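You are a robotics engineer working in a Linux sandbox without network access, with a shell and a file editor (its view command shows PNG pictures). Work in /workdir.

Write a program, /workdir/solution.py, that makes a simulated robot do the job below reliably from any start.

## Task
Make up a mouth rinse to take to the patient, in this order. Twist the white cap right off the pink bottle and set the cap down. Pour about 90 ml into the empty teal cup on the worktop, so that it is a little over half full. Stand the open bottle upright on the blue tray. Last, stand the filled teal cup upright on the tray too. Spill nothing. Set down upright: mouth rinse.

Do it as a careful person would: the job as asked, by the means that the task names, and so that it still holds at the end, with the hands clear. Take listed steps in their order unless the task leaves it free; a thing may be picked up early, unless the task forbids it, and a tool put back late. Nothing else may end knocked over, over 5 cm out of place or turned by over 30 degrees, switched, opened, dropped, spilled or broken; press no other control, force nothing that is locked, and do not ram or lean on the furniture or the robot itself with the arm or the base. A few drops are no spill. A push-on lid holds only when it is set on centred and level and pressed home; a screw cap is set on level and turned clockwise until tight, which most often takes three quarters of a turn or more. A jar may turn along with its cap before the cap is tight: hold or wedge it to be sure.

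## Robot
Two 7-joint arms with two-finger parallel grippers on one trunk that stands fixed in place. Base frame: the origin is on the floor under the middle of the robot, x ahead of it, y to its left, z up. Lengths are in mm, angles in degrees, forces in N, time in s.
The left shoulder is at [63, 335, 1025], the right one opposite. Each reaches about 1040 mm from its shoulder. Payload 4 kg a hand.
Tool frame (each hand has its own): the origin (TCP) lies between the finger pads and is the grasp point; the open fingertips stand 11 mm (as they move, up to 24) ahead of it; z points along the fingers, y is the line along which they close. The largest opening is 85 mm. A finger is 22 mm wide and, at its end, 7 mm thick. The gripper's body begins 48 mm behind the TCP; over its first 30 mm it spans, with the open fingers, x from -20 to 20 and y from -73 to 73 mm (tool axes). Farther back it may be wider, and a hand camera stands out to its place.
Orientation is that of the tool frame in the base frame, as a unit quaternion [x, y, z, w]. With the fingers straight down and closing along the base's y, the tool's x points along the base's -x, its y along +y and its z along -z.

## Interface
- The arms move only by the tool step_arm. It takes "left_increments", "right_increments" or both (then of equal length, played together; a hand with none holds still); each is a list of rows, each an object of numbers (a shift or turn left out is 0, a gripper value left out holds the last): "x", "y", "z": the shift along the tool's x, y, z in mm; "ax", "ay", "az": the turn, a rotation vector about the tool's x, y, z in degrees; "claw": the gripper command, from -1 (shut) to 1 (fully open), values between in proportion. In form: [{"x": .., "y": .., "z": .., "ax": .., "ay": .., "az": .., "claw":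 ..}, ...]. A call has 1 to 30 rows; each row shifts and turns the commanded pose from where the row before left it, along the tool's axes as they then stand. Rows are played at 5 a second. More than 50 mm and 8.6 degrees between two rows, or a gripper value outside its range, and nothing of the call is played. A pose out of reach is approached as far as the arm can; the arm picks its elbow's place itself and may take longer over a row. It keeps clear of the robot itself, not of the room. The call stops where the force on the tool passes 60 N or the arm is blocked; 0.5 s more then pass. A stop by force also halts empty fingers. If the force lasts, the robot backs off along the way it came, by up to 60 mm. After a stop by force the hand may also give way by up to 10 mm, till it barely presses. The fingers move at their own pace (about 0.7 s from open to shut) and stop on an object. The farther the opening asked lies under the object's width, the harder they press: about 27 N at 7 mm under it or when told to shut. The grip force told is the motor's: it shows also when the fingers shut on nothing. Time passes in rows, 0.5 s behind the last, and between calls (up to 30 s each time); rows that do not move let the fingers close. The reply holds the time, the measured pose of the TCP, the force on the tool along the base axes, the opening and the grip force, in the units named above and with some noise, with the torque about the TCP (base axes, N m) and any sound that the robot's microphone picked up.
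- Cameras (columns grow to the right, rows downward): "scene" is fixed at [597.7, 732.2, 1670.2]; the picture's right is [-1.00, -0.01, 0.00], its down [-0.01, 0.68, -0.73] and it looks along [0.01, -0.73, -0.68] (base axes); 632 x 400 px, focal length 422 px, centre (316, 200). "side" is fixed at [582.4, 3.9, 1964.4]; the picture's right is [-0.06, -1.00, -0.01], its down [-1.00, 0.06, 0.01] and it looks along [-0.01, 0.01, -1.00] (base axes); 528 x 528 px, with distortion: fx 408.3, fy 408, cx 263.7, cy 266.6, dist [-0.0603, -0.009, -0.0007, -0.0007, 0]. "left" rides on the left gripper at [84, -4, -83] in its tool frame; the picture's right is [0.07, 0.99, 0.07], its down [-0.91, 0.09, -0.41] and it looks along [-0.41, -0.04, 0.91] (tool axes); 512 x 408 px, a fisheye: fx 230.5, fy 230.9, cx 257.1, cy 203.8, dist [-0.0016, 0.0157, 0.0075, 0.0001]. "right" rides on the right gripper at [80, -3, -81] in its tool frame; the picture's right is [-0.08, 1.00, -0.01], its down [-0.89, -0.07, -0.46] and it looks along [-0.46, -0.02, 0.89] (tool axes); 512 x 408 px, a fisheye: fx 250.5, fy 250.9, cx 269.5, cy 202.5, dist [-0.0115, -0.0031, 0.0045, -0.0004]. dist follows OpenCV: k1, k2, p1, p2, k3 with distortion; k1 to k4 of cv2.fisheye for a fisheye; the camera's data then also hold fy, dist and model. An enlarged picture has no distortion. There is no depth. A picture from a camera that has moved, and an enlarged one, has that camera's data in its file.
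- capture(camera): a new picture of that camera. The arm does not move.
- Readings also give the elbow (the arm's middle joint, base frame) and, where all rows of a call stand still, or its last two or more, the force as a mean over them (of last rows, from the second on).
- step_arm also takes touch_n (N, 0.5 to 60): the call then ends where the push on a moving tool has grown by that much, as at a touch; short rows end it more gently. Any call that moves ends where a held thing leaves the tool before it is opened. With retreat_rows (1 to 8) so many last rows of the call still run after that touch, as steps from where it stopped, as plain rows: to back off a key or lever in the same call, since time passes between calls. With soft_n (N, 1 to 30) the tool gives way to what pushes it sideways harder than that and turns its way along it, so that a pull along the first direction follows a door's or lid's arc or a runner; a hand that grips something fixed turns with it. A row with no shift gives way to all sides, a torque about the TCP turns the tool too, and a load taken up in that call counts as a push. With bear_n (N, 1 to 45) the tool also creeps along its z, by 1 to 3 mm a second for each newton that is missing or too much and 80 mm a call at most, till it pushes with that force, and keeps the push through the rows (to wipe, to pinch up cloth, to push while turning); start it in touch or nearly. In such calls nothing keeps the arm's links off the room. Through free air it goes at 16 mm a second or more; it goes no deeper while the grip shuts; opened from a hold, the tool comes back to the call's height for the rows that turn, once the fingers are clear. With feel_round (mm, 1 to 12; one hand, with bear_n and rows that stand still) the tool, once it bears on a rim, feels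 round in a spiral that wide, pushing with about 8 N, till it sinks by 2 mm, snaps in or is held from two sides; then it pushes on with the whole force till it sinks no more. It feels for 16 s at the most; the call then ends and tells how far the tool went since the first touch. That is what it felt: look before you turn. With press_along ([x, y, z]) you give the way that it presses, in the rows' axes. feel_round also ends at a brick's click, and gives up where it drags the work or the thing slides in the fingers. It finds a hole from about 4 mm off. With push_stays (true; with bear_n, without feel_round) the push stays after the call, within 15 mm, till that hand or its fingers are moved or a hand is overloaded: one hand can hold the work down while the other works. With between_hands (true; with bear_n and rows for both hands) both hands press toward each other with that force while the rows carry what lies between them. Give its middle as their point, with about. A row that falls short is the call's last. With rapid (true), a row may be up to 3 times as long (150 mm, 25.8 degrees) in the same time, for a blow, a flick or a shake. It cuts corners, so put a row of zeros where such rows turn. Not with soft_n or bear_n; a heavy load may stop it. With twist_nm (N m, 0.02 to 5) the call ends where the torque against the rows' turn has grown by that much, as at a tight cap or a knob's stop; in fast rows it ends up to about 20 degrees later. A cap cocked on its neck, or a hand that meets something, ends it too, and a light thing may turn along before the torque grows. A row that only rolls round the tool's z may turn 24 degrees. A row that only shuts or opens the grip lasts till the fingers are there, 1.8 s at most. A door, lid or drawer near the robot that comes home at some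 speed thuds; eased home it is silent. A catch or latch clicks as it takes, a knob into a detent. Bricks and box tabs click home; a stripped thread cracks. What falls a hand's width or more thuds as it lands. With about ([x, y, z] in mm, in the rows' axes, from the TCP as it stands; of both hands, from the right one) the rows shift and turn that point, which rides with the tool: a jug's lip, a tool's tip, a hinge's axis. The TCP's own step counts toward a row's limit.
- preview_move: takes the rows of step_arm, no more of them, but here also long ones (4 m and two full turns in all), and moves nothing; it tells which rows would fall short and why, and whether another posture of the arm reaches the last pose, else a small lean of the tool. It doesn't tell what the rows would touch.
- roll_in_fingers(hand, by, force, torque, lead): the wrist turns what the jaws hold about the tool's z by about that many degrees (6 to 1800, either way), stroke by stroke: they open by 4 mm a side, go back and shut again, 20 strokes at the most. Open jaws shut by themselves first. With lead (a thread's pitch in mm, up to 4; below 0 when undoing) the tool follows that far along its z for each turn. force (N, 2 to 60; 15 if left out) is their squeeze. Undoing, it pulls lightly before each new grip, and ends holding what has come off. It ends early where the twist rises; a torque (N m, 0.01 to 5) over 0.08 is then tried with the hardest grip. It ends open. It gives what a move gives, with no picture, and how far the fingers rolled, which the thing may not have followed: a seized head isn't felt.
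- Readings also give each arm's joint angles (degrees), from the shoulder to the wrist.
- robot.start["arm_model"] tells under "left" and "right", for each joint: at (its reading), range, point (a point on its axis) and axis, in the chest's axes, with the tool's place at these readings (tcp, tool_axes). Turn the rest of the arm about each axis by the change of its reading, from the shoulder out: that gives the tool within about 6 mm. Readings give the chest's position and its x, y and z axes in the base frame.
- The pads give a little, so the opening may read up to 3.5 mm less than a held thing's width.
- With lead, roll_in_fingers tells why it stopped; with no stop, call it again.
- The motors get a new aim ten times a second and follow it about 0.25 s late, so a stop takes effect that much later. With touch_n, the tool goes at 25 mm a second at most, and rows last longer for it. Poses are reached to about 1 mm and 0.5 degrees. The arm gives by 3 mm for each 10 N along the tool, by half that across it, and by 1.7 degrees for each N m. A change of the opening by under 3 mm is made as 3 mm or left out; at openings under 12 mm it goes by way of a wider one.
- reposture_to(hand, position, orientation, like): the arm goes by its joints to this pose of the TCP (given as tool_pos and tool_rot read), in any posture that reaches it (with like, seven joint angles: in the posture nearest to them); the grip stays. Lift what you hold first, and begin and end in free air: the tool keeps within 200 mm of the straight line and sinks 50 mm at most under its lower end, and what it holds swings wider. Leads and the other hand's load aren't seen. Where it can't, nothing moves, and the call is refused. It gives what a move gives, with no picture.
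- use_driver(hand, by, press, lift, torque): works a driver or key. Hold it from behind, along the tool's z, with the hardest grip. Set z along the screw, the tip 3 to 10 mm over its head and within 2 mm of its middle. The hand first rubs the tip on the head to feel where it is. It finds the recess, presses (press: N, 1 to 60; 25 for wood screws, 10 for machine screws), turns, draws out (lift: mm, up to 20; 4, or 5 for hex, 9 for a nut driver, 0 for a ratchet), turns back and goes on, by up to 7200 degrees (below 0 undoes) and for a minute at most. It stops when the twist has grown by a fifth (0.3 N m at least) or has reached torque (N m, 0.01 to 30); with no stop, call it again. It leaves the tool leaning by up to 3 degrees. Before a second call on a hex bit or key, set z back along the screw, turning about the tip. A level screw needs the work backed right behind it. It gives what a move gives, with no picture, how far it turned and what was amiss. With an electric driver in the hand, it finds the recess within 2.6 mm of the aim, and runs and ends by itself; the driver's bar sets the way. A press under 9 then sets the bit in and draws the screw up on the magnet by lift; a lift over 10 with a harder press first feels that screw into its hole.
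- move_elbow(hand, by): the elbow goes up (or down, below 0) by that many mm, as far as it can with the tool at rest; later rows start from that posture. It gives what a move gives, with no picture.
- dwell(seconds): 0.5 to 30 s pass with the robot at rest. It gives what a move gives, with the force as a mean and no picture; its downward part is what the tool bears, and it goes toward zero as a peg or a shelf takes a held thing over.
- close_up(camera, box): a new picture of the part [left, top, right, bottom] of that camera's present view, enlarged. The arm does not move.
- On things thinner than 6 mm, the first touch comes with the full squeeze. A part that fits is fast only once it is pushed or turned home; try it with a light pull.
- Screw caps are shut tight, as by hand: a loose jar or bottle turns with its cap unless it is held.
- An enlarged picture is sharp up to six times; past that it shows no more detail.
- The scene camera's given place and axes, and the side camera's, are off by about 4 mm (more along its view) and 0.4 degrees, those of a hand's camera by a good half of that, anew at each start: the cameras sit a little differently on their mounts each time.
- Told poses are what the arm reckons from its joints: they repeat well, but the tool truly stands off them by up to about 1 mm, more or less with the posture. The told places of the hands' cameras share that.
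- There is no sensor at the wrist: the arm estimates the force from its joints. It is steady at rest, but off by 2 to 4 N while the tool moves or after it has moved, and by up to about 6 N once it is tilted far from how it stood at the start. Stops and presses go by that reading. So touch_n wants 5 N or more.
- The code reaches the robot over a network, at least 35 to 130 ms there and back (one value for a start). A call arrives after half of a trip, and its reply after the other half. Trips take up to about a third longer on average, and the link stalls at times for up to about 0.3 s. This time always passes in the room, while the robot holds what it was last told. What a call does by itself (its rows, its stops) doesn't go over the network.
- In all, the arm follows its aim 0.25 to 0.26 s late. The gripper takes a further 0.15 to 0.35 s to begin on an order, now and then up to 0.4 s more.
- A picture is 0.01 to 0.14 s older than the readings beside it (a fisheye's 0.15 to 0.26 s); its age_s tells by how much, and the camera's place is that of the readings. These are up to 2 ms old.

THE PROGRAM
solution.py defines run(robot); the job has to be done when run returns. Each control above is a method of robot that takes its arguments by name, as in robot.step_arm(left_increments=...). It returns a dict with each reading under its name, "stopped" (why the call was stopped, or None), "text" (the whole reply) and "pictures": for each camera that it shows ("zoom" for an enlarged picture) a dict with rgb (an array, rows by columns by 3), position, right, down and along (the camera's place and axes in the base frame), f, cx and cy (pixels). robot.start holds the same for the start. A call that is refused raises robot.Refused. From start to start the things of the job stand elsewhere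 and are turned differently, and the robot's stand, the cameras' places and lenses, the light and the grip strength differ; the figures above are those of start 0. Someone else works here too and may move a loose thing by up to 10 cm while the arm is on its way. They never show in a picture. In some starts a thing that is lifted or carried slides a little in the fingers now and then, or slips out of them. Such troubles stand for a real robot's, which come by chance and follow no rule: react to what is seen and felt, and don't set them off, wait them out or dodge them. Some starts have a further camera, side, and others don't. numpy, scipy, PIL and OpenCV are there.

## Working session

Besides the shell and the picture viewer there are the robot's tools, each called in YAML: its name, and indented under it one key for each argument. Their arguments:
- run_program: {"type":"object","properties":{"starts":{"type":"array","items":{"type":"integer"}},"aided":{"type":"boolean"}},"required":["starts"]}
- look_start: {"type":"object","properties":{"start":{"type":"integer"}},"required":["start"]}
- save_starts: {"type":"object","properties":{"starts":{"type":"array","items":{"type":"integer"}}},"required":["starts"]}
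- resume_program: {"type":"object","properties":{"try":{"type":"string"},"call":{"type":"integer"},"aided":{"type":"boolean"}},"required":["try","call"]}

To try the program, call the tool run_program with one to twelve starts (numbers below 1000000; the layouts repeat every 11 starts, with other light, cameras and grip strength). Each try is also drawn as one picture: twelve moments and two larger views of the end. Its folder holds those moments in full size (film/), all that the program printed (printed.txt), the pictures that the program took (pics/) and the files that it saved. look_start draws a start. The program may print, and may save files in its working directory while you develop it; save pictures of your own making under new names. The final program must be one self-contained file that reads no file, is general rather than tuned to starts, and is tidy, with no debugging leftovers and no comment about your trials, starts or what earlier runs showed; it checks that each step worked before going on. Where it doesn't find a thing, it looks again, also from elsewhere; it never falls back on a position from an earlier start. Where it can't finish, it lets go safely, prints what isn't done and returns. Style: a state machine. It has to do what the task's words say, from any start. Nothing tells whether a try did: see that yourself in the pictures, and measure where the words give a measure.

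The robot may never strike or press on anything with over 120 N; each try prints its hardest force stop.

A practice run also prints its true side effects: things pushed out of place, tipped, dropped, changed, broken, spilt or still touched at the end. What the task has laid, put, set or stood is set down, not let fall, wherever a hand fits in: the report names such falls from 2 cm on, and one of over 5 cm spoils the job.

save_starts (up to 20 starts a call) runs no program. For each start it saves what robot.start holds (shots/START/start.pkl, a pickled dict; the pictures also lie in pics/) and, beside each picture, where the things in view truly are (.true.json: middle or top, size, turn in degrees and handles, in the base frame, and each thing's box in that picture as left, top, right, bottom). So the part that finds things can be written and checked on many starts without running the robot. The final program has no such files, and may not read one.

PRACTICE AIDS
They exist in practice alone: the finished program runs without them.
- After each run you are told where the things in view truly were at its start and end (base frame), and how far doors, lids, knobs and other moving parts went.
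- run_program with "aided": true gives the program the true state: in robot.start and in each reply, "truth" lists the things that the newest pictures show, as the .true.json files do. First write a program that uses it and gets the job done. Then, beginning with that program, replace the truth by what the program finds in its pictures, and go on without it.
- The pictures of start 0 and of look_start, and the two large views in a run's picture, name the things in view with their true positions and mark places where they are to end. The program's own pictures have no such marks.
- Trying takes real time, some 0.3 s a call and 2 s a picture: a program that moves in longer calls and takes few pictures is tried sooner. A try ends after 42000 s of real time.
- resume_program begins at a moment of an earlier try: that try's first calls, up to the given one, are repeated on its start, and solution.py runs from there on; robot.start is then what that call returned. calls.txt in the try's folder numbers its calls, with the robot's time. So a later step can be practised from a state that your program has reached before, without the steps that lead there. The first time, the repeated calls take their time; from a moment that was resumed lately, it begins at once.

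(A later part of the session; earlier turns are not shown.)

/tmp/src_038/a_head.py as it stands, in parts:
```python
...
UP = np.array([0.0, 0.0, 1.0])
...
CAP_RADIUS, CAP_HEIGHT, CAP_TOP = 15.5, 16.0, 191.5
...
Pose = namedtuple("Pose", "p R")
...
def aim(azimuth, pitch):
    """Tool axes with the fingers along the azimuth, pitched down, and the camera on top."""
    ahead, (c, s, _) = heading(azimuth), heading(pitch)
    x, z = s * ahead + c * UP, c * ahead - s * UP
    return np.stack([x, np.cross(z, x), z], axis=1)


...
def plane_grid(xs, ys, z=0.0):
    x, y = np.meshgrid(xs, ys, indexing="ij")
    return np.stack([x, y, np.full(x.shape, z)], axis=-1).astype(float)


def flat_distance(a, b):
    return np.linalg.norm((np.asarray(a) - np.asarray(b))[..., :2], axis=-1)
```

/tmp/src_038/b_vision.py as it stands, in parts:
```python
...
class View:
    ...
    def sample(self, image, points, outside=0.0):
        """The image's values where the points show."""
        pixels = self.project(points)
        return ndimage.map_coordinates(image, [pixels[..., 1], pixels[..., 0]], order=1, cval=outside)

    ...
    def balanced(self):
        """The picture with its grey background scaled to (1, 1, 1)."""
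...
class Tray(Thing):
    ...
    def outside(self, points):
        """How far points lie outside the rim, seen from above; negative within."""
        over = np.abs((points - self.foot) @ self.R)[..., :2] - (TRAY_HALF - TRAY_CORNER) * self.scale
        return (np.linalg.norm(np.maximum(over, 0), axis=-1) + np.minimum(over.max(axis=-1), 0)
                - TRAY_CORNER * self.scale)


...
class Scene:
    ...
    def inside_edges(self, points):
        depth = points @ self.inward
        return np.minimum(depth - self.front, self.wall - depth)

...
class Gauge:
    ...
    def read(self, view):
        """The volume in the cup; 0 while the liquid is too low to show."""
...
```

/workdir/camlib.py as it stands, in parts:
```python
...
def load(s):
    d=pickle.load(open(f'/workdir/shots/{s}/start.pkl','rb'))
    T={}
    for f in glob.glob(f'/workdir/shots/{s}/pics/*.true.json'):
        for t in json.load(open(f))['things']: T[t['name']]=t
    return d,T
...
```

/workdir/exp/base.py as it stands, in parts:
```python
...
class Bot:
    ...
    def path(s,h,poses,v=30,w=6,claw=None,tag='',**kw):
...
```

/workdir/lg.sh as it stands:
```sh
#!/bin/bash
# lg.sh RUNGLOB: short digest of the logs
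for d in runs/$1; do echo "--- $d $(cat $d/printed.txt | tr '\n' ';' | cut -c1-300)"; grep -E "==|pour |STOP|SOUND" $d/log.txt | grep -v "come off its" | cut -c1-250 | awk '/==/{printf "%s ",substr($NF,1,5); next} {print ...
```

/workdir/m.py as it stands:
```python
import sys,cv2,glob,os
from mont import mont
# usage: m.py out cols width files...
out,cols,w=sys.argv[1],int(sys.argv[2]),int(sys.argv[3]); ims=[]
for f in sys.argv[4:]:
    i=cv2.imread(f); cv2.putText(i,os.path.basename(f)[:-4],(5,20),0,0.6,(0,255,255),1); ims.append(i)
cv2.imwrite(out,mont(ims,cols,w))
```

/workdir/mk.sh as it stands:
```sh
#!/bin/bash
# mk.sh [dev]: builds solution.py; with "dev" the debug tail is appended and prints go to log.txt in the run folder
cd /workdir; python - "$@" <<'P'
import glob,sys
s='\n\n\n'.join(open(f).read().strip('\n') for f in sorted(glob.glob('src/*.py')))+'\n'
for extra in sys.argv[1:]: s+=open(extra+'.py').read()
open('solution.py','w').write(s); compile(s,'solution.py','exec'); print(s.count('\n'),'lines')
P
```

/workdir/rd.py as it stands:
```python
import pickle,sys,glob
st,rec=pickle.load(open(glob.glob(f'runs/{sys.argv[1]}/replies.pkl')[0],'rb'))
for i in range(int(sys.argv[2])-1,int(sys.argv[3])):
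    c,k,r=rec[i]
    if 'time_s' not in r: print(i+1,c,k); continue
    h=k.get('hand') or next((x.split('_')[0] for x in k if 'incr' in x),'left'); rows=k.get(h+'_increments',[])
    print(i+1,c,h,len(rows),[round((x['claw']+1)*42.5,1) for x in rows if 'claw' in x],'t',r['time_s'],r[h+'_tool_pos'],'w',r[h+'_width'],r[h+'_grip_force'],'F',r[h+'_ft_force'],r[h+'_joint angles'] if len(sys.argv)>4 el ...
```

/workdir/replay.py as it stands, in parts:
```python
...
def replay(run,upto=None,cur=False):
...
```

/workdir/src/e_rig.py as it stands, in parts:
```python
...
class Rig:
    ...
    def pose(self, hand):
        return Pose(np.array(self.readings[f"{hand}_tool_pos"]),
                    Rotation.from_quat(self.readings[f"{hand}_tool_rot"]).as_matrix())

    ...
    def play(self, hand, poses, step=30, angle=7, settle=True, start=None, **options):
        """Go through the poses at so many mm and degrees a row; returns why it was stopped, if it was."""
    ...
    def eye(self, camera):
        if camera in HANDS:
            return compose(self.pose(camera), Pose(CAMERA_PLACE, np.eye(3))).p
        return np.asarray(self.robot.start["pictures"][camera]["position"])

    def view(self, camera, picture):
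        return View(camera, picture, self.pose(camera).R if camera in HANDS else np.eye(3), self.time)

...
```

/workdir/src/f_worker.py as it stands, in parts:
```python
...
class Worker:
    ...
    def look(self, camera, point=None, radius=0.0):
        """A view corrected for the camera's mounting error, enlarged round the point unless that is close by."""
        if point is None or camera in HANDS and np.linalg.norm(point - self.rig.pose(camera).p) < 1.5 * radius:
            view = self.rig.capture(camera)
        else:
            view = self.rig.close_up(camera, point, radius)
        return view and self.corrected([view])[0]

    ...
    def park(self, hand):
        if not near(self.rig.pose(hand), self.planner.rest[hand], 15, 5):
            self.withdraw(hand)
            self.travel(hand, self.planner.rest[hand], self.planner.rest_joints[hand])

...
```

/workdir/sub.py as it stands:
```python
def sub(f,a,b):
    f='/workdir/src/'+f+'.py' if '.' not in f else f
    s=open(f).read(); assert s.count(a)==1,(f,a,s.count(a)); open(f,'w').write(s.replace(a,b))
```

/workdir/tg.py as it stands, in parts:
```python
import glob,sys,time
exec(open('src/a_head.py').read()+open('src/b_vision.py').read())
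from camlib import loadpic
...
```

run_program:
  starts: [16,17,18,19,21,22,23,24]
  aided: true

```text
start 16: the program ran to its end; ended at 381 s after 314 calls; force stops 0; side effects: st rinse cup tipped; spilled 94 ml or g; st rinse cup is still touched; something was spilt; picture: runs/039_start16/film.png
truly, at the start (base frame, mm): mouth rinse bottle middle [926.0, -125.0, 958.0], turned 10.0 degrees; rinse cup middle [646.0, -153.0, 904.0], turned 153.0 degrees; instrument tray middle [726.0, 196.0, 873.0], turned -66.0 degrees
truly, at the end (base frame, mm): mouth rinse bottle middle [715.0, 258.0, 962.0], turned 25.0 degrees; rinse cup middle [668.0, -73.0, 1176.0], turned -66.0 degrees; instrument tray middle [726.0, 196.0, 873.0], turned -66.0 degrees; rinse cup middle [759.0, -387.0, 904.0], turned -95.0 degrees
truly, parts that move: surgical motor test button slides from 0 (shut) to 3 (open) mm: -0 at the start, -0 to -0 on the way, -0 at the end; deep cabinet top drawer slides from 0 (shut) to 360 (open) mm: 0 at the start, 0 to 0 on the way, 0 at the end; exam trolley top drawer slides from 0 (shut) to 310 (open) mm: 0 at the start, 0 to 0 on the way, 0 at the end; exam trolley fourth drawer slides from 0 (shut) to 310 (open) mm: 0 at the start, 0 to 0 on the way, 0 at the end
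UNCAP: the right hand fell short
Letting go: the right hand was stopped: stopped in row 15 (right hand): the held thing left the tool; the commanded pose is now the measured one
UNCAP: the cap is no longer on the neck
Not done: setting the cap down

start 17: the program ran to its end; ended at 325 s after 279 calls; force stops 0; side effects: st rinse cup tipped; spilled 91 ml or g; st rinse cup is still touched; something was spilt; picture: runs/039_start17/film.png
truly, at the start (base frame, mm): mouth rinse bottle middle [972.0, -37.0, 947.0], turned -137.0 degrees; rinse cup middle [842.0, -40.0, 894.0], turned 106.0 degrees; instrument tray middle [829.0, 194.0, 862.0], turned -137.0 degrees
truly, at the end (base frame, mm): mouth rinse bottle middle [884.0, 226.0, 951.0], turned -105.0 degrees; rinse cup middle [702.0, -54.0, 1167.0], turned -55.0 degrees; instrument tray middle [829.0, 194.0, 862.0], turned -137.0 degrees
truly, parts that move: surgical motor test button slides from 0 (shut) to 3 (open) mm: -0 at the start, -0 to -0 on the way, -0 at the end; deep cabinet top drawer slides from 0 (shut) to 360 (open) mm: 0 at the start, 0 to 0 on the way, 0 at the end; exam trolley top drawer slides from 0 (shut) to 310 (open) mm: 0 at the start, 0 to 0 on the way, 0 at the end; exam trolley fourth drawer slides from 0 (shut) to 310 (open) mm: 0 at the start, 0 to 0 on the way, 0 at the end
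Done, with 95 ml in the cup.

start 18: the program ran to its end; ended at 336 s after 272 calls; force stops 0; side effects: st rinse cup tipped; spilled 85 ml or g; st rinse cup is still touched; something was spilt; picture: runs/039_start18/film.png
truly, at the start (base frame, mm): mouth rinse bottle middle [897.0, -260.0, 931.0], turned -33.0 degrees; rinse cup middle [650.0, -203.0, 879.0], turned 170.0 degrees; instrument tray middle [854.0, 320.0, 848.0], turned 79.0 degrees
truly, at the end (base frame, mm): mouth rinse bottle middle [868.0, 238.0, 935.0], turned -31.0 degrees; rinse cup middle [699.0, 104.0, 1149.0], turned 164.0 degrees; instrument tray middle [854.0, 320.0, 848.0], turned 79.0 degrees; lid middle [661.0, 311.0, 847.0], turned 176.0 degrees
truly, parts that move: surgical motor test button slides from 0 (shut) to 3 (open) mm: -0 at the start, -0 to -0 on the way, -0 at the end; surgical motor power switch turns from -25 (shut) to 25 (open) degrees: -25 at the start, -25 to -25 on the way, -25 at the end; deep cabinet top drawer slides from 0 (shut) to 351 (open) mm: 0 at the start, 0 to 0 on the way, 0 at the end; exam trolley top drawer slides from 0 (shut) to 302 (open) mm: 0 at the start, 0 to 0 on the way, 0 at the end; exam trolley fourth drawer slides from 0 (shut) to 302 (open) mm: 0 at the start, 0 to 0 on the way, 0 at the end; exam trolley third drawer slides from 0 (shut) to 302 (open) mm: 0 at the start, 0 to 0 on the way, 0 at the end
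Done, with 87 ml in the cup.

start 19: the program ran to its end; ended at 328 s after 270 calls; force stops 0; side effects: st rinse cup tipped; spilled 97 ml or g; st rinse cup is still touched; something was spilt; picture: runs/039_start19/film.png
truly, at the start (base frame, mm): mouth rinse bottle middle [716.0, 443.0, 978.0], turned 135.0 degrees; rinse cup middle [903.0, 519.0, 923.0], turned 157.0 degrees; instrument tray middle [550.0, 604.0, 891.0], turned -100.0 degrees; lid middle [716.0, 443.0, 1070.0], turned -145.0 degrees
truly, at the end (base frame, mm): mouth rinse bottle middle [576.0, 664.0, 982.0], turned 105.0 degrees; rinse cup middle [671.0, 337.0, 1192.0], turned -162.0 degrees; instrument tray middle [550.0, 604.0, 891.0], turned -100.0 degrees; lid middle [391.0, 520.0, 890.0], turned 60.0 degrees
truly, parts that move: surgical motor test button slides from 0 (shut) to 3 (open) mm: -0 at the start, -0 to -0 on the way, -0 at the end; exam trolley top drawer slides from 0 (shut) to 317 (open) mm: 0 at the start, 0 to 0 on the way, 0 at the end; exam trolley fourth drawer slides from 0 (shut) to 317 (open) mm: 0 at the start, 0 to 0 on the way, 0 at the end; deep cabinet top drawer slides from 0 (shut) to 368 (open) mm: 0 at the start, 0 to 0 on the way, 0 at the end
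Done, with 99 ml in the cup.

start 21: the program ran to its end; ended at 328 s after 282 calls; force stops 0; side effects: st rinse cup tipped; spilled 93 ml or g; st rinse cup is still touched; something was spilt; picture: runs/039_start21/film.png
truly, at the start (base frame, mm): mouth rinse bottle middle [911.0, 14.0, 943.0], turned -70.0 degrees; rinse cup middle [727.0, -7.0, 890.0], turned -75.0 degrees; instrument tray middle [660.0, 464.0, 859.0], turned -180.0 degrees
truly, at the end (base frame, mm): mouth rinse bottle middle [719.0, 450.0, 947.0], turned 1.0 degrees; rinse cup middle [634.0, 260.0, 1164.0], turned 171.0 degrees; instrument tray middle [660.0, 464.0, 859.0], turned -180.0 degrees
truly, parts that move: surgical motor test button slides from 0 (shut) to 3 (open) mm: -0 at the start, -0 to -0 on the way, -0 at the end; surgical motor power switch turns from -25 (shut) to 25 (open) degrees: -25 at the start, -25 to -25 on the way, -25 at the end; deep cabinet top drawer slides from 0 (shut) to 354 (open) mm: 0 at the start, 0 to 0 on the way, 0 at the end; exam trolley top drawer slides from 0 (shut) to 305 (open) mm: 0 at the start, 0 to 0 on the way, 0 at the end; exam trolley fourth drawer slides from 0 (shut) to 305 (open) mm: 0 at the start, 0 to 0 on the way, 0 at the end; exam trolley third drawer slides from 0 (shut) to 305 (open) mm: 0 at the start, 0 to 0 on the way, 0 at the end
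Done, with 92 ml in the cup.

start 22: the program ran to its end; ended at 316 s after 251 calls; force stops 0; side effects: st rinse cup tipped; spilled 92 ml or g; st rinse cup is still touched; something was spilt; picture: runs/039_start22/film.png
truly, at the start (base frame, mm): mouth rinse bottle middle [904.0, -62.0, 979.0], turned -151.0 degrees; rinse cup middle [768.0, -129.0, 924.0], turned -26.0 degrees; instrument tray middle [794.0, 177.0, 892.0], turned -131.0 degrees
truly, at the end (base frame, mm): mouth rinse bottle middle [848.0, 213.0, 983.0], turned -114.0 degrees; rinse cup middle [700.0, -74.0, 1196.0], turned 65.0 degrees; instrument tray middle [794.0, 177.0, 892.0], turned -131.0 degrees
truly, parts that move: surgical motor test button slides from 0 (shut) to 3 (open) mm: -0 at the start, -0 to -0 on the way, -0 at the end; deep cabinet top drawer slides from 0 (shut) to 369 (open) mm: 0 at the start, 0 to 0 on the way, 0 at the end; exam trolley top drawer slides from 0 (shut) to 318 (open) mm: 0 at the start, 0 to 0 on the way, 0 at the end; exam trolley fourth drawer slides from 0 (shut) to 318 (open) mm: 0 at the start, 0 to 0 on the way, 0 at the end
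Done, with 93 ml in the cup.

start 23: the program ran to its end; ended at 311 s after 245 calls; force stops 0; side effects: st rinse cup tipped; spilled 85 ml or g; st rinse cup is still touched; something was spilt; picture: runs/039_start23/film.png
truly, at the start (base frame, mm): mouth rinse bottle middle [790.0, 0.0, 976.0], turned 158.0 degrees; rinse cup middle [711.0, -289.0, 921.0], turned -101.0 degrees; instrument tray middle [620.0, 266.0, 889.0], turned -88.0 degrees
truly, at the end (base frame, mm): mouth rinse bottle middle [631.0, 328.0, 980.0], turned 165.0 degrees; rinse cup middle [701.0, 13.0, 1188.0], turned 155.0 degrees; instrument tray middle [620.0, 266.0, 889.0], turned -88.0 degrees
truly, parts that move: surgical motor test button slides from 0 (shut) to 3 (open) mm: -0 at the start, -0 to -0 on the way, -0 at the end; deep cabinet top drawer slides from 0 (shut) to 368 (open) mm: 0 at the start, 0 to 0 on the way, 0 at the end; exam trolley top drawer slides from 0 (shut) to 317 (open) mm: 0 at the start, 0 to 0 on the way, 0 at the end; exam trolley fourth drawer slides from 0 (shut) to 317 (open) mm: 0 at the start, 0 to 0 on the way, 0 at the end
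Done, with 89 ml in the cup.

start 24: the program ran to its end; ended at 306 s after 250 calls; force stops 0; side effects: st rinse cup tipped; spilled 90 ml or g; st rinse cup is still touched; something was spilt; picture: runs/039_start24/film.png
truly, at the start (base frame, mm): mouth rinse bottle middle [834.0, -225.0, 944.0], turned 22.0 degrees; rinse cup middle [603.0, -11.0, 891.0], turned -23.0 degrees; instrument tray middle [844.0, 337.0, 859.0], turned -133.0 degrees; lid middle [834.0, -225.0, 1034.0], turned 22.0 degrees
truly, at the end (base frame, mm): mouth rinse bottle middle [896.0, 371.0, 948.0], turned 44.0 degrees; rinse cup middle [695.0, 139.0, 1163.0], turned 99.0 degrees; instrument tray middle [844.0, 337.0, 859.0], turned -133.0 degrees
truly, parts that move: surgical motor test button slides from 0 (shut) to 3 (open) mm: -0 at the start, -0 to -0 on the way, -0 at the end; deep cabinet top drawer slides from 0 (shut) to 360 (open) mm: 0 at the start, 0 to 0 on the way, 0 at the end; exam trolley top drawer slides from 0 (shut) to 310 (open) mm: 0 at the start, 0 to 0 on the way, 0 at the end; exam trolley fourth drawer slides from 0 (shut) to 310 (open) mm: 0 at the start, 0 to 0 on the way, 0 at the end; exam trolley third drawer slides from 0 (shut) to 310 (open) mm: 0 at the start, 0 to 0 on the way, 0 at the end
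Done, with 95 ml in the cup.
```

```bash
cd /workdir; ./lg.sh '039*' | grep -E "pour|^---" | sed -E 's/.*\]  pour/pour/' | cut -c1-200; sed -n '/== uncap/,/== offer/p' runs/039_start16/log.txt | cut -c1-260; grep -c . /tmp/mc1.txt; grep -c False /tmp/mc1.txt
```

```text
--- runs/039_start16 UNCAP: the right hand fell short;Letting go: the right hand was stopped: stopped in row 15 (right hand): the held thing left the tool; the commanded pose is now the measured one;U
pour 87.6:0 89.1:9 90.1:19 91.6:36 92.3:56 92.3:69 79.0:82 80.0:82 81.3:82 83.1:82 84.6:82 86.0:82 87.5:82 89.1:82 90.4:81 92.0:84 93.5:89 79.7:97
--- runs/039_start17 Done, with 95 ml in the cup.;
pour 85.9:0 87.4:16 88.9:39 88.8:38 89.8:39 91.5:41 92.7:60 94.0:72 79.8:95
--- runs/039_start18 Done, with 87 ml in the cup.;
pour 86.3:0 87.2:7 89.0:12 90.4:22 92.0:38 92.8:53 93.3:68 79.7:87
--- runs/039_start19 Done, with 99 ml in the cup.;
pour 50.0:35 51.5:33 53.0:0 54.6:0 55.9:0 57.5:0 59.0:0 60.7:0 62.2:0 63.3:0 64.7:0 66.6:0 68.4:0 69.1:0 71.0:0 72.6:0 73.9:0 75.7:0 76.6:0 78.7:0 79.8:0 81.7:0 83.2:0 84.2:0 86.2:0 87.4:0 88.9:0 90.6
--- runs/039_start21 Done, with 92 ml in the cup.;
pour 86.2:0 87.3:16 89.0:7 89.7:72 76.3:32 77.3:32 79.3:34 80.2:34 81.9:34 83.5:34 85.3:34 86.3:34 88.3:34 89.2:36 91.1:43 92.5:54 93.8:68 94.1:83 80.8:92
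--- runs/039_start22 Done, with 93 ml in the cup.;
pour 86.0:0 87.5:11 88.9:39 89.7:22 90.8:35 92.3:50 93.6:69 78.9:93
--- runs/039_start23 Done, with 89 ml in the cup.;
pour 87.6:0 89.2:17 90.1:27 91.4:41 91.9:60 92.8:71 78.5:89
--- runs/039_start24 Done, with 95 ml in the cup.;
pour 87.6:0 89.2:9 90.1:21 91.9:40 92.5:57 92.5:69 93.8:82 80.1:95
[ 59.5 #60] == uncap
[ 97.2 #67] STOP roll_in_fingers it has come off its thread and is still held
[ 97.2 #67] roll ['fingers rolled: -370.0', 'strokes: 3', 'stopped: it has come off its thread and is still held'] [[-0.8, 3.5, -1.1], [1.0, 1.2, -0.8]]
[106.8 #71] == lay_cap
[110.2 #72] STOP step_arm stopped in row 15 (right hand): the held thing left the tool; the commanded pose is now the measured one
[110.2 #72] SOUND heard: thud
[119.0 #77]  loc bottle [ 570.9 -379.5  863. ] s1.015 le:0.63  err [-1.1  3.5] foot -1.0 top 1.8 tilt 0
[131.2 #81] == stand_bottle
[131.2 #84]  leg bottle left h81 > (571,-380,863|-50)
[140.4 #88]  loc bottle [ 570.9 -379.4  863. ] s1.015 le:0.66  err [-1.1  3.6] foot -1.0 top 1.9 tilt 0
[142.8 #90]  loc bottle [ 570.9 -379.5  863. ] s1.015 le:0.97  err [-1.1  3.5] foot -1.0 top 1.8 tilt 0
[145.1 #92]   seen [-0.8  0.  81. ] p10.0 sh0.96 had [ 0.   0.  81.2] p10.0 w 85.2 0.0  believed-true [-0.9  3.4] z -0.9 tilt 0
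[147.2 #93] == uncap
[167.7 #104]  loc bottle [ 571.2 -379.5  862.8] s1.016 le:0.69  err [-1.8  2.5] foot -1.2 top 1.7 tilt 0
[178.8 #108] == stand_bottle
[178.8 #108] == offer
132
1
```

View /workdir/runs/039_start16/film.png

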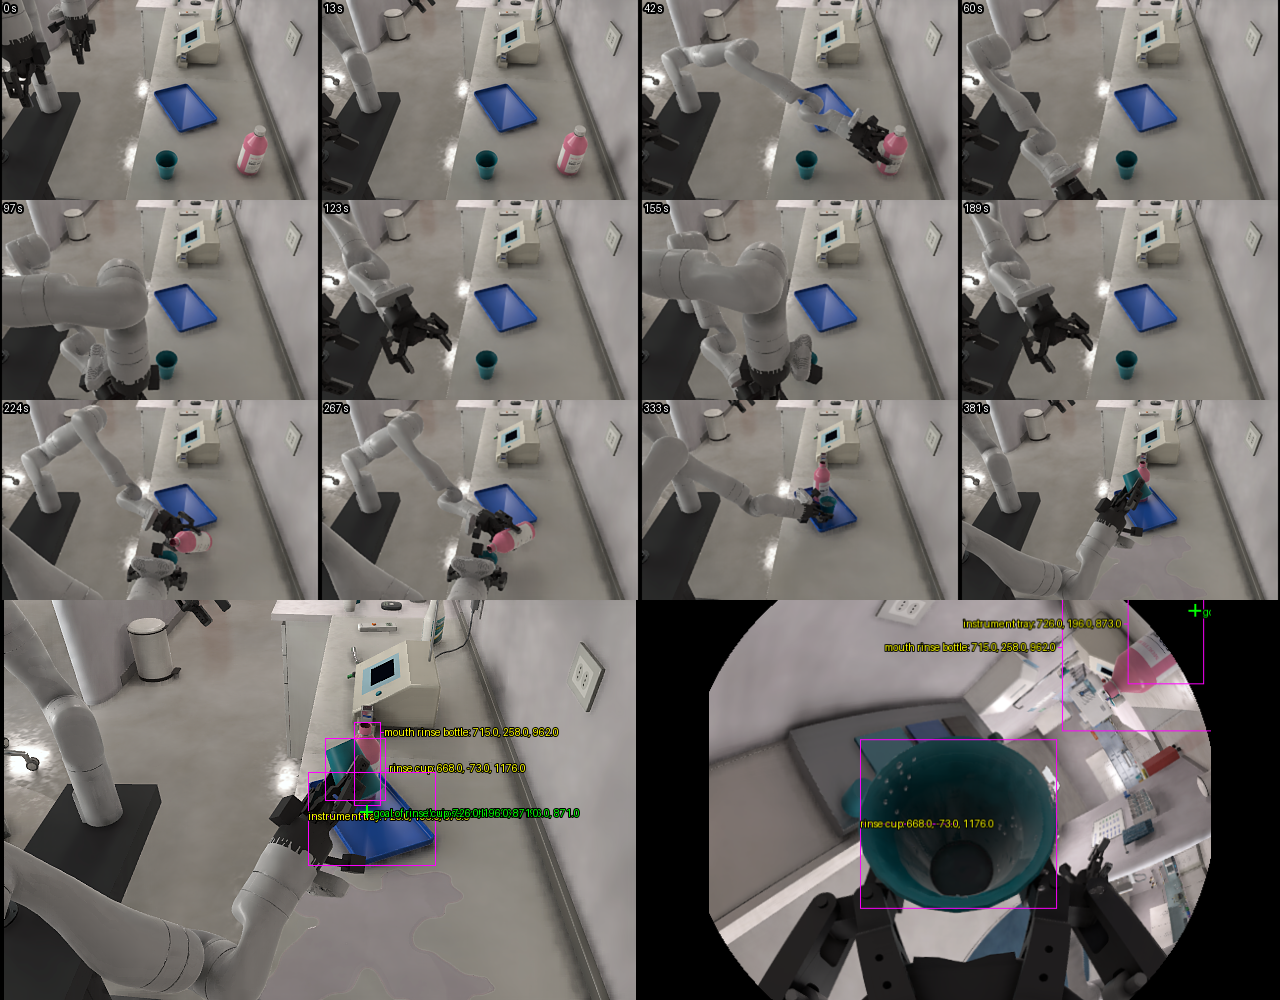

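```bash
cd /workdir && python rd.py 039_start16 60 76 j | cut -c1-260; grep False /tmp/mc1.txt | cut -c1-500; python - <<'P'
import pickle
s,R=pickle.load(open('runs/039_start16/replies.pkl','rb'))
for i,(c,k,r) in enumerate(R):
    for t in r.get('truth') or []:
        if t['name']=='lid' and 60<i<130: print(i+1,t['centre'],t.get('tilt'),end='; ')
print()
for i in (68,69,70,71): print(i+1,[{a:round(v,1) for a,v in row.items()} for row in R[i][1]['right_increments'][:1]],len(R[i][1]['right_increments']),R[i][2]['right_tool_rot'])
P
```

```text
60 step_arm left 10 [] t 59.5 [570.3, -381.1, 946.0] w 68.0 86.4 F [-0.6, 2.4, 0.4] [62.3, 60.0, 10.7, 79.0, -8.0, -37.8, -4.2] stopped in row 8 (left hand): the force on the tool changed by as much as was asked; the commanded pose now lies on the row's line, 
61 reposture_to right 0 [] t 63.0 [471.1, -371.4, 1165.6] w 85.2 0.0 F [0.9, 0.8, 0.4] [-6.4, 14.0, -0.7, 68.3, 0.2, 97.7, 0.6] 
62 step_arm right 2 [] t 63.9 [471.0, -371.6, 1165.7] w 85.2 0.1 F [0.8, 0.8, 0.3] [-6.5, 14.0, -0.7, 68.3, 0.2, 97.7, 0.6] 
63 step_arm right 2 [55.0] t 65.3 [471.2, -371.8, 1164.7] w 55.2 0.1 F [0.8, 0.4, 0.2] [-6.5, 14.0, -0.7, 68.5, 0.2, 97.5, 0.6] 
64 step_arm right 8 [] t 67.5 [570.1, -380.9, 1097.9] w 55.2 0.0 F [0.8, 1.7, 0.4] [-5.9, 28.2, -0.2, 59.7, 0.1, 92.1, 0.6] 
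65 step_arm right 6 [] t 69.2 [570.0, -380.6, 1065.3] w 55.2 0.0 F [2.2, 1.3, 1.7] [-6.0, 28.2, -0.3, 65.6, 0.1, 86.2, 0.5] 
66 step_arm right 2 [0.0] t 70.8 [570.2, -381.3, 1065.9] w 30.4 91.1 F [2.2, -0.4, 1.9] [-5.8, 28.2, -0.2, 65.6, 0.4, 86.2, 0.4] 
67 roll_in_fingers right 0 [] t 97.2 [571.7, -382.8, 1074.4] w 30.4 91.0 F [1.0, 1.2, -0.8] [-26.4, 33.7, -40.8, 62.4, 21.2, 91.0, 175.8] it has come off its thread and is still held
68 step_arm right 2 [0.0] t 98.2 [571.7, -382.8, 1074.3] w 30.4 90.4 F [1.0, 1.3, -0.6] [-26.4, 33.7, -40.8, 62.4, 21.2, 91.0, 175.8] 
69 step_arm right 7 [] t 100.1 [570.9, -380.9, 1097.8] w 30.4 91.2 F [0.6, 0.8, -1.2] [-26.1, 33.8, -42.7, 58.3, 22.2, 95.3, 175.5] 
70 step_arm right 23 [] t 101.8 [569.7, -380.4, 1096.9] w 30.4 90.7 F [1.6, 1.6, 1.2] [-34.1, 57.6, -104.6, 58.3, 66.8, 117.6, 175.4] 
71 step_arm right 22 [] t 106.8 [570.0, -380.4, 1096.9] w 30.4 90.8 F [1.3, 1.3, -0.2] [-32.2, 38.3, -60.2, 59.0, 33.0, 97.9, 47.8] 
72 step_arm right 22 [] t 110.2 [570.1, -589.4, 1072.0] w 0.0 70.4 F [1.1, 2.4, -0.1] [-41.6, 42.4, -39.3, 46.6, 25.3, 97.2, -12.5] stopped in row 15 (right hand): the held thing left the tool; the commanded pose is now the measured one
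73 step_arm right 3 [85.0] t 112.1 [570.2, -589.6, 1071.5] w 85.2 0.1 F [1.2, 2.8, 0.1] [-41.6, 42.4, -39.3, 46.7, 25.3, 97.1, -12.5] 
74 step_arm right 7 [] t 114.1 [569.3, -590.2, 1163.3] w 85.2 0.1 F [1.4, 1.9, -0.9] [-29.9, 44.6, -15.5, 18.2, 12.0, 117.5, -2.1] 
75 step_arm left 3 [85.0] t 115.7 [569.8, -380.8, 945.8] w 85.2 0.2 F [-0.3, 2.9, -1.1] [62.5, 59.9, 11.0, 79.1, -8.3, -37.6, -3.7] 
76 step_arm left 14 [] t 119.0 [518.2, -319.9, 1162.9] w 85.2 0.1 F [0.3, 1.8, -0.2] [65.9, 32.2, 12.9, 89.5, -10.2, -20.5, 2.3] 
105 6 False 8s t(798,167) b(930,-52) c(870,41) station:r h80 (930,-52|50)>(810,-55|50)>(630,280|50) L29 s46 | cap(600,40|-28) | pour:r h80 >(810,-55|35)>(913,-76|19) L29 s20 | watch(795,104,163|-40) | btray:r h80 >(755,-55|24)>(737,106|29) L29 s194 | NO ctray
62 [573.0, -383.0, 1047.0] 1; 63 [573.0, -383.0, 1047.0] 1; 64 [573.0, -383.0, 1047.0] 1; 65 [573.0, -383.0, 1047.0] 1; 66 [573.0, -382.0, 1048.0] 1; 67 [572.0, -383.0, 1055.0] 0; 68 [572.0, -383.0, 1055.0] 0; 69 [571.0, -381.0, 1079.0] 0; 70 [570.0, -380.0, 1078.0] 1; 71 [570.0, -381.0, 1078.0] 1; 72 [525.0, -565.0, 873.0] 175; 73 [526.0, -566.0, 872.0] 180; 74 [526.0, -566.0, 872.0] 180; 75 [526.0, -566.0, 872.0] 180; 76 [526.0, -566.0, 872.0] 180; 77 [526.0, -566.0, 872.0] 180; 78 [526.0, -566.0, 872.0] 180; 79 [526.0, -566.0, 872.0] 180; 80 [526.0, -566.0, 872.0] 180; 81 [526.0, -566.0, 872.0] 180; 82 [526.0, -566.0, 872.0] 180; 83 [526.0, -566.0, 872.0] 180; 84 [526.0, -566.0, 872.0] 180; 85 [526.0, -566.0, 872.0] 180; 86 [526.0, -566.0, 872.0] 180; 87 [526.0, -566.0, 872.0] 180; 88 [526.0, -566.0, 872.0] 180; 89 [526.0, -566.0, 872.0] 180; 90 [526.0, -566.0, 872.0] 180; 91 [526.0, -566.0, 872.0] 180; 92 [526.0, -566.0, 872.0] 180; 93 [526.0, -566.0, 872.0] 180; 94 [526.0, -566.0, 872.0] 180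; 95 [526.0, -566.0, 872.0] 180; 96 [526.0, -566.0, 872.0] 180; 97 [526.0, -566.0, 872.0] 180; 98 [526.0, -566.0, 872.0] 180; 99 [526.0, -566.0, 872.0] 180; 100 [526.0, -566.0, 872.0] 180; 101 [526.0, -566.0, 872.0] 180; 102 [526.0, -566.0, 872.0] 180; 103 [526.0, -566.0, 872.0] 180; 104 [526.0, -566.0, 872.0] 180; 105 [526.0, -566.0, 872.0] 180; 106 [526.0, -566.0, 872.0] 180; 107 [526.0, -566.0, 872.0] 180; 108 [526.0, -566.0, 872.0] 180; 109 [526.0, -566.0, 872.0] 180; 110 [526.0, -566.0, 872.0] 180; 111 [526.0, -566.0, 872.0] 180; 112 [526.0, -566.0, 872.0] 180; 113 [526.0, -566.0, 872.0] 180; 114 [526.0, -566.0, 872.0] 180; 115 [526.0, -566.0, 872.0] 180; 116 [526.0, -566.0, 872.0] 180; 117 [526.0, -566.0, 872.0] 180; 118 [526.0, -566.0, 872.0] 180; 119 [526.0, -566.0, 872.0] 180; 120 [526.0, -566.0, 872.0] 180; 121 [526.0, -566.0, 872.0] 180; 122 [526.0, -566.0, 872.0] 180; 123 [526.0, -566.0, 872.0] 180; 124 [526.0, -566.0, 872.0] 180; 125 [526.0, -566.0, 872.0] 180; 126 [526.0, -566.0, 872.0] 180; 127 [526.0, -566.0, 872.0] 180; 128 [526.0, -566.0, 872.0] 180; 129 [526.0, -566.0, 872.0] 180; 130 [526.0, -566.0, 872.0] 180; 
69 [{'x': 0.2, 'y': 0.4, 'z': -3.8, 'ax': 0.0, 'ay': 0.0, 'az': 0.0}] 7 [-0.042, 0.999, 0.0, -0.002]
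70 [{'x': 0.0, 'y': 0.0, 'z': 0.0, 'ax': 0.0, 'ay': -0.0, 'az': -7.7}] 23 [-0.255, 0.967, 0.002, -0.001]
71 [{'x': -0.0, 'y': -0.0, 'z': 0.0, 'ax': -0.0, 'ay': -0.0, 'az': 6.9}] 22 [0.847, 0.532, 0.001, 0.001]
72 [{'x': -14.5, 'y': 7.0, 'z': 0.0, 'ax': 0.0, 'ay': -0.0, 'az': 7.0}] 22 [0.973, -0.229, 0.001, -0.002]
```

```bash
cd /workdir; cat res.py; cat > exp/x5.py <<'P'

RES=('039_start16',73)
def main(job,robot):
    rig=job.rig
    for c in job.cameras: job.look(c)
    p=rig.pose('right')
    rig.play('right',[Pose(np.array([470,-560,1160.]),aim(-20,65))]); job.look('right')
    job.look('right',np.array([526,-566,872.]),60)
    job.park('right'); job.look('right'); job.look('right',np.array([526,-566,872.]),60); job.look('side',np.array([526,-566,872.]),150); job.look('scene',np.array([526,-566,872.]),150)
P
./mk.sh dev res exp/x5
```

```text
# ================= RESUME TAIL (./mk.sh dev res exp/xNN; the experiment sets RES=(run,call) and main(job,robot)) =================
def run(robot):
    import sys; sys.path.insert(0,'/workdir'); import replay, io, contextlib
    with contextlib.redirect_stdout(io.StringIO()): old,ns=replay.replay(*RES)
    for o in (old,old.rig,old.scene,old.planner,*old.scene.things,*old.rig.arms.values()): o.__class__=globals()[type(o).__name__]
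    robot.start=old.rig.robot.start; old.rig.robot=robot
    for k,v in Job(robot).__dict__.items(): old.__dict__.setdefault(k,v)
    for k,v in Scene().__dict__.items(): old.scene.__dict__.setdefault(k,v)
    _J.clear(); _REC.clear(); _J['j']=old; _J['n']=RES[1]
    try: main(old,robot)
    except Exception: print(traceback.format_exc())
    pickle.dump((robot.start,_REC),open('replies.pkl','wb'))
1802 lines
```

resume_program:
  try: "039_start16"
  call: 73
  aided: true

```text
start 16: the program ran to its end; ended at 122 s after 12 calls; force stops 0; side effects: rinse bottle is still touched; picture: runs/040_start16/film.png
truly, at the start (base frame, mm): mouth rinse bottle middle [926.0, -125.0, 958.0], turned 10.0 degrees; rinse cup middle [646.0, -153.0, 904.0], turned 153.0 degrees; instrument tray middle [726.0, 196.0, 873.0], turned -66.0 degrees
truly, at the end (base frame, mm): mouth rinse bottle middle [572.0, -383.0, 958.0], turned -8.0 degrees; rinse cup middle [646.0, -153.0, 904.0], turned 153.0 degrees; instrument tray middle [726.0, 196.0, 873.0], turned -66.0 degrees; rinse cup middle [759.0, -387.0, 904.0], turned -95.0 degrees; lid middle [526.0, -566.0, 872.0], turned -3.0 degrees; deep cabinet top drawer middle [670.0, -192.0, 589.0], slid to 0.0 (shut 0.0, open 360.0)
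truly, parts that move: surgical motor test button slides from 0 (shut) to 3 (open) mm: -0 at the start, -0 to -0 on the way, -0 at the end; deep cabinet top drawer slides from 0 (shut) to 360 (open) mm: 0 at the start, 0 to 0 on the way, 0 at the end
```

```bash
cd /workdir && cat runs/040_start16/printed.txt; ls runs/040_start16/pics/*.png; python m.py viz/a.png 3 500 $(ls runs/040_start16/pics/*.png | tail -9)
```

```text
runs/040_start16/pics/088_scene.png
runs/040_start16/pics/089_side.png
runs/040_start16/pics/090_left.png
runs/040_start16/pics/091_right.png
runs/040_start16/pics/093_right.png
runs/040_start16/pics/094_zoom.png
runs/040_start16/pics/098_right.png
runs/040_start16/pics/099_zoom.png
runs/040_start16/pics/100_zoom.png
```

View /workdir/viz/a.png

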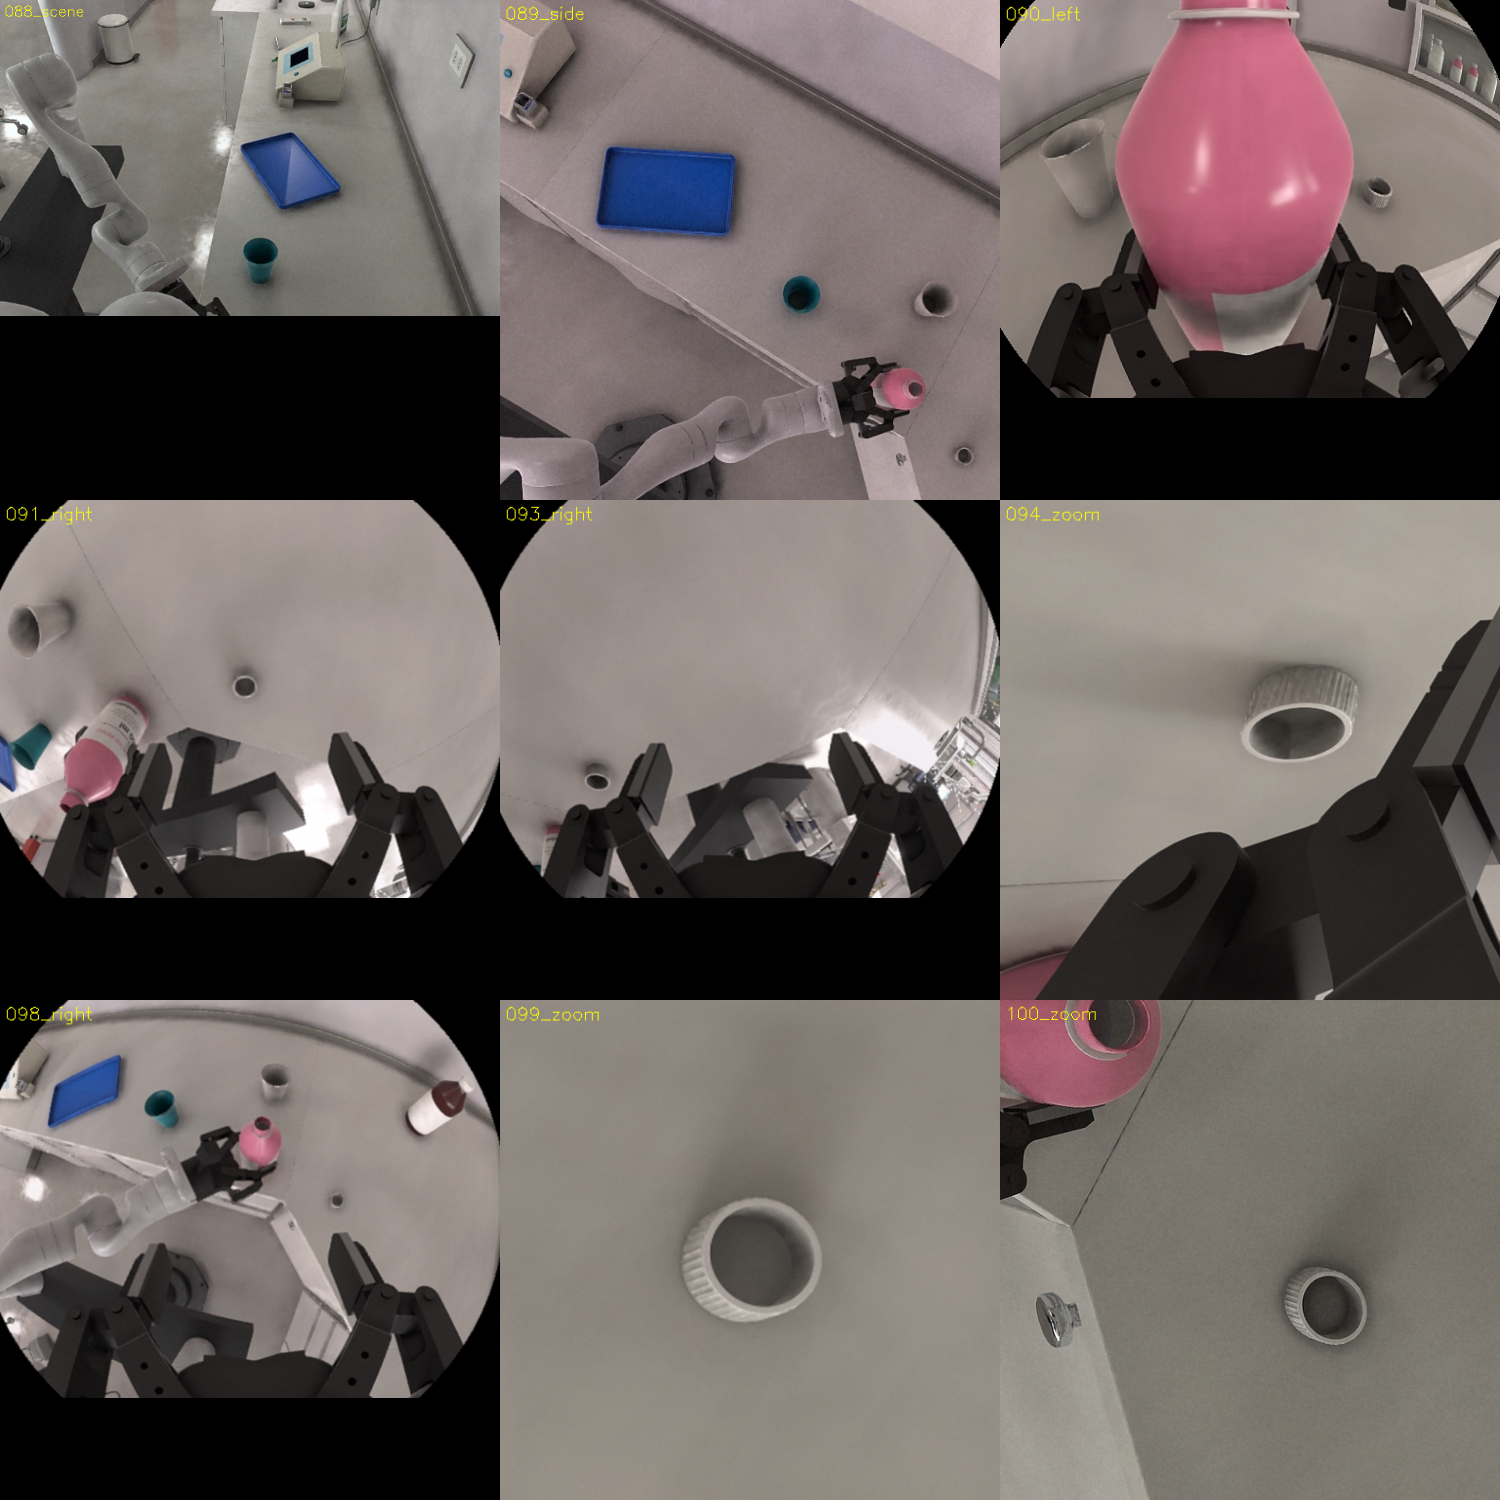

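```bash
cd /workdir && python - <<'P'
from sub import sub
sub('b_vision','''    def ground(self, spheres):
''','''    def find_cap(self, view, place, span):
        """The nearest lone thing of the cap's size on the worktop round a place; None if there is none."""
        steps = np.arange(-span, span, 2.0)
        grid = plane_grid(place[0] + steps, place[1] + steps, self.top)
        shade = np.log(view.sample(view.balanced.mean(axis=2), grid + CAP_HEIGHT / 2 * UP) + 0.1)
        edges = ndimage.gaussian_gradient_magnitude(shade, 0.8) > 0.022
        labels, _ = ndimage.label(ndimage.binary_dilation(edges, np.ones((7, 7))))
        found = [grid[box].mean(axis=(0, 1)) for box in ndimage.find_objects(labels)
                 if all(19 <= side.stop - side.start <= 38 and 0 < side.start and side.stop < len(steps) for side in box)]
        return min((spot for spot in found if self.inside_edges(spot) > 0 and self.tray.outside(spot) > 0),
                   key=lambda spot: flat_distance(spot, place), default=None)

    def ground(self, spheres):
''')
P
cat replay.py; cat > exp/tcap.py <<'P'
import sys,io,contextlib,pickle,json,glob,numpy as np
sys.path.insert(0,'/workdir'); import replay
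from PIL import Image
def views(ns,run,pat):
    for f in sorted(glob.glob(f'runs/{run}/pics/{pat}.png')):
        d=json.load(open(f[:-4]+'.json')); d['rgb']=np.array(Image.open(f).convert('RGB')); yield f.split('/')[-1],ns['View']('x',d,np.eye(3))
with contextlib.redirect_stdout(io.StringIO()): job,ns=replay.replay('039_start16',26)
src={}; exec(open('src/a_head.py').read()+open('src/b_vision.py').read(),src)
for n,v in list(views(ns,'040_start16','*'))[-9:]:
    print(n,src['Scene'].find_cap(job.scene,v,np.array([570,-450,0]),400))
P
python exp/tcap.py
```

```text
"""replay(run, upto=None, cur=False) -> (job, namespace): re-runs a try offline from its replies.pkl up to a call"""
import pickle,glob,cv2,numpy as np
class End(BaseException): pass
class Fake:
    class Refused(Exception): pass
    def __init__(s,run,upto):
        s.start,s.rec=pickle.load(open(f'{run}/replies.pkl','rb')); s.i=0; s.upto=upto or len(s.rec)
        n=sum(len(r['pictures']) for _,_,r in s.rec); s.files=sorted(glob.glob(f'{run}/pics/*.png'))[-n:]; s.k=0
    def __getattr__(s,name):
        def f(**k):
            if s.i>=s.upto: raise End()
            c,a,r=s.rec[s.i]
            if c!=name or a.get('camera')!=k.get('camera'): print('diverged at',s.i,c,name); raise End()
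            s.i+=1
            for p in r['pictures'].values(): s.file=s.files[s.k]; p['rgb']=cv2.imread(s.file)[:,:,::-1].copy(); s.k+=1; s.pic=p
            return r
        return f
def source(): return '\n'.join(open(f).read() for f in sorted(glob.glob('/workdir/src/*.py')))
def replay(run,upto=None,cur=False):
    run=glob.glob(f'/workdir/runs/{run}')[0]; ns={}
    exec(open(f'{run}/solution.py').read().split('# ================= DEV')[0],ns)
    views=[]; look=ns['Worker'].look
    def spy(self,*a,**k):
        v=look(self,*a,**k)
        if v: v.file=self.rig.robot.file; v.call=self.rig.robot.i; views.append(v)
        return v
    ns['Worker'].look=spy; ns['views']=views
    job=ns['Job'](Fake(run,upto))
    try: job.run()
    except End: pass
    if cur:  # go on with the present sources
        exec(source(),ns)
        for o in (job,job.rig,job.scene,job.planner,*job.scene.things,*job.rig.arms.values(),*views): o.__class__=ns[type(o).__name__]
        for v in views:
            v.masks={}
            for k in('balanced','hsv','black','lit'): v.__dict__.pop(k,None)
    return job,ns
088_scene.png None
089_side.png None
090_left.png None
091_right.png None
093_right.png None
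094_zoom.png None
098_right.png None
099_zoom.png None
100_zoom.png None
```

```bash
cd /workdir && cat >> exp/tcap.py <<'P'
sc=job.scene; print(sc.front,sc.wall,sc.inward,sc.inside_edges(np.array([526,-566,0.])))
sc.front-=60
for n,v in list(views(ns,'040_start16','*'))[-9:]:
    print(n,src['Scene'].find_cap(job.scene,v,np.array([570,-450,0]),400))
P
python exp/tcap.py | tail -10
```

```text
088_scene.png None
089_side.png None
090_left.png None
091_right.png None
093_right.png None
094_zoom.png None
098_right.png None
099_zoom.png None
100_zoom.png NoneTraceback (most recent call last):
  File "/workdir/exp/tcap.py", line 11, in <module>
    sc=job.scene; print(sc.front,sc.wall,sc.inward,sc.inside_edges(np.array([526,-566,0.])))
                                                   ~~~~~~~~~~~~~~~^^^^^^^^^^^^^^^^^^^^^^^^^
  File "<string>", line 465, in inside_edges
ValueError: matmul: Input operand 1 does not have enough dimensions (has 0, gufunc core with signature (n?,k),(k,m?)->(n?,m?) requires 1)
```

```bash
cd /workdir && ls runs/039_start16/pics | head -12 | tr '\n' ' '; python - <<'P'
from sub import sub
sub('replay.py',"s.files=sorted(glob.glob(f'{run}/pics/*.png'))[-n:]","s.files=[f for f in sorted(glob.glob(f'{run}/pics/*.png')) if '/000_' not in f][:n]")
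P
python exp/tcap.py
```

```text
000_left.json 000_left.png 000_right.json 000_right.png 000_scene.json 000_scene.png 000_side.json 000_side.png 007_scene.json 007_scene.png 008_side.json 008_side.png 088_scene.png None
089_side.png None
090_left.png None
091_right.png [ 527.         -566.          861.73490078]
093_right.png None
094_zoom.png None
098_right.png [ 522.         -568.          861.73490078]
099_zoom.png [ 532.         -568.          861.73490078]
100_zoom.png None
535 1045 [ 0.9961947  -0.08715574  0.        ] 38.32856159143273
088_scene.png None
089_side.png None
090_left.png None
091_right.png [ 527.         -566.          861.73490078]
093_right.png None
094_zoom.png None
098_right.png [ 522.         -568.          861.73490078]
099_zoom.png [ 532.         -568.          861.73490078]
100_zoom.png None
```

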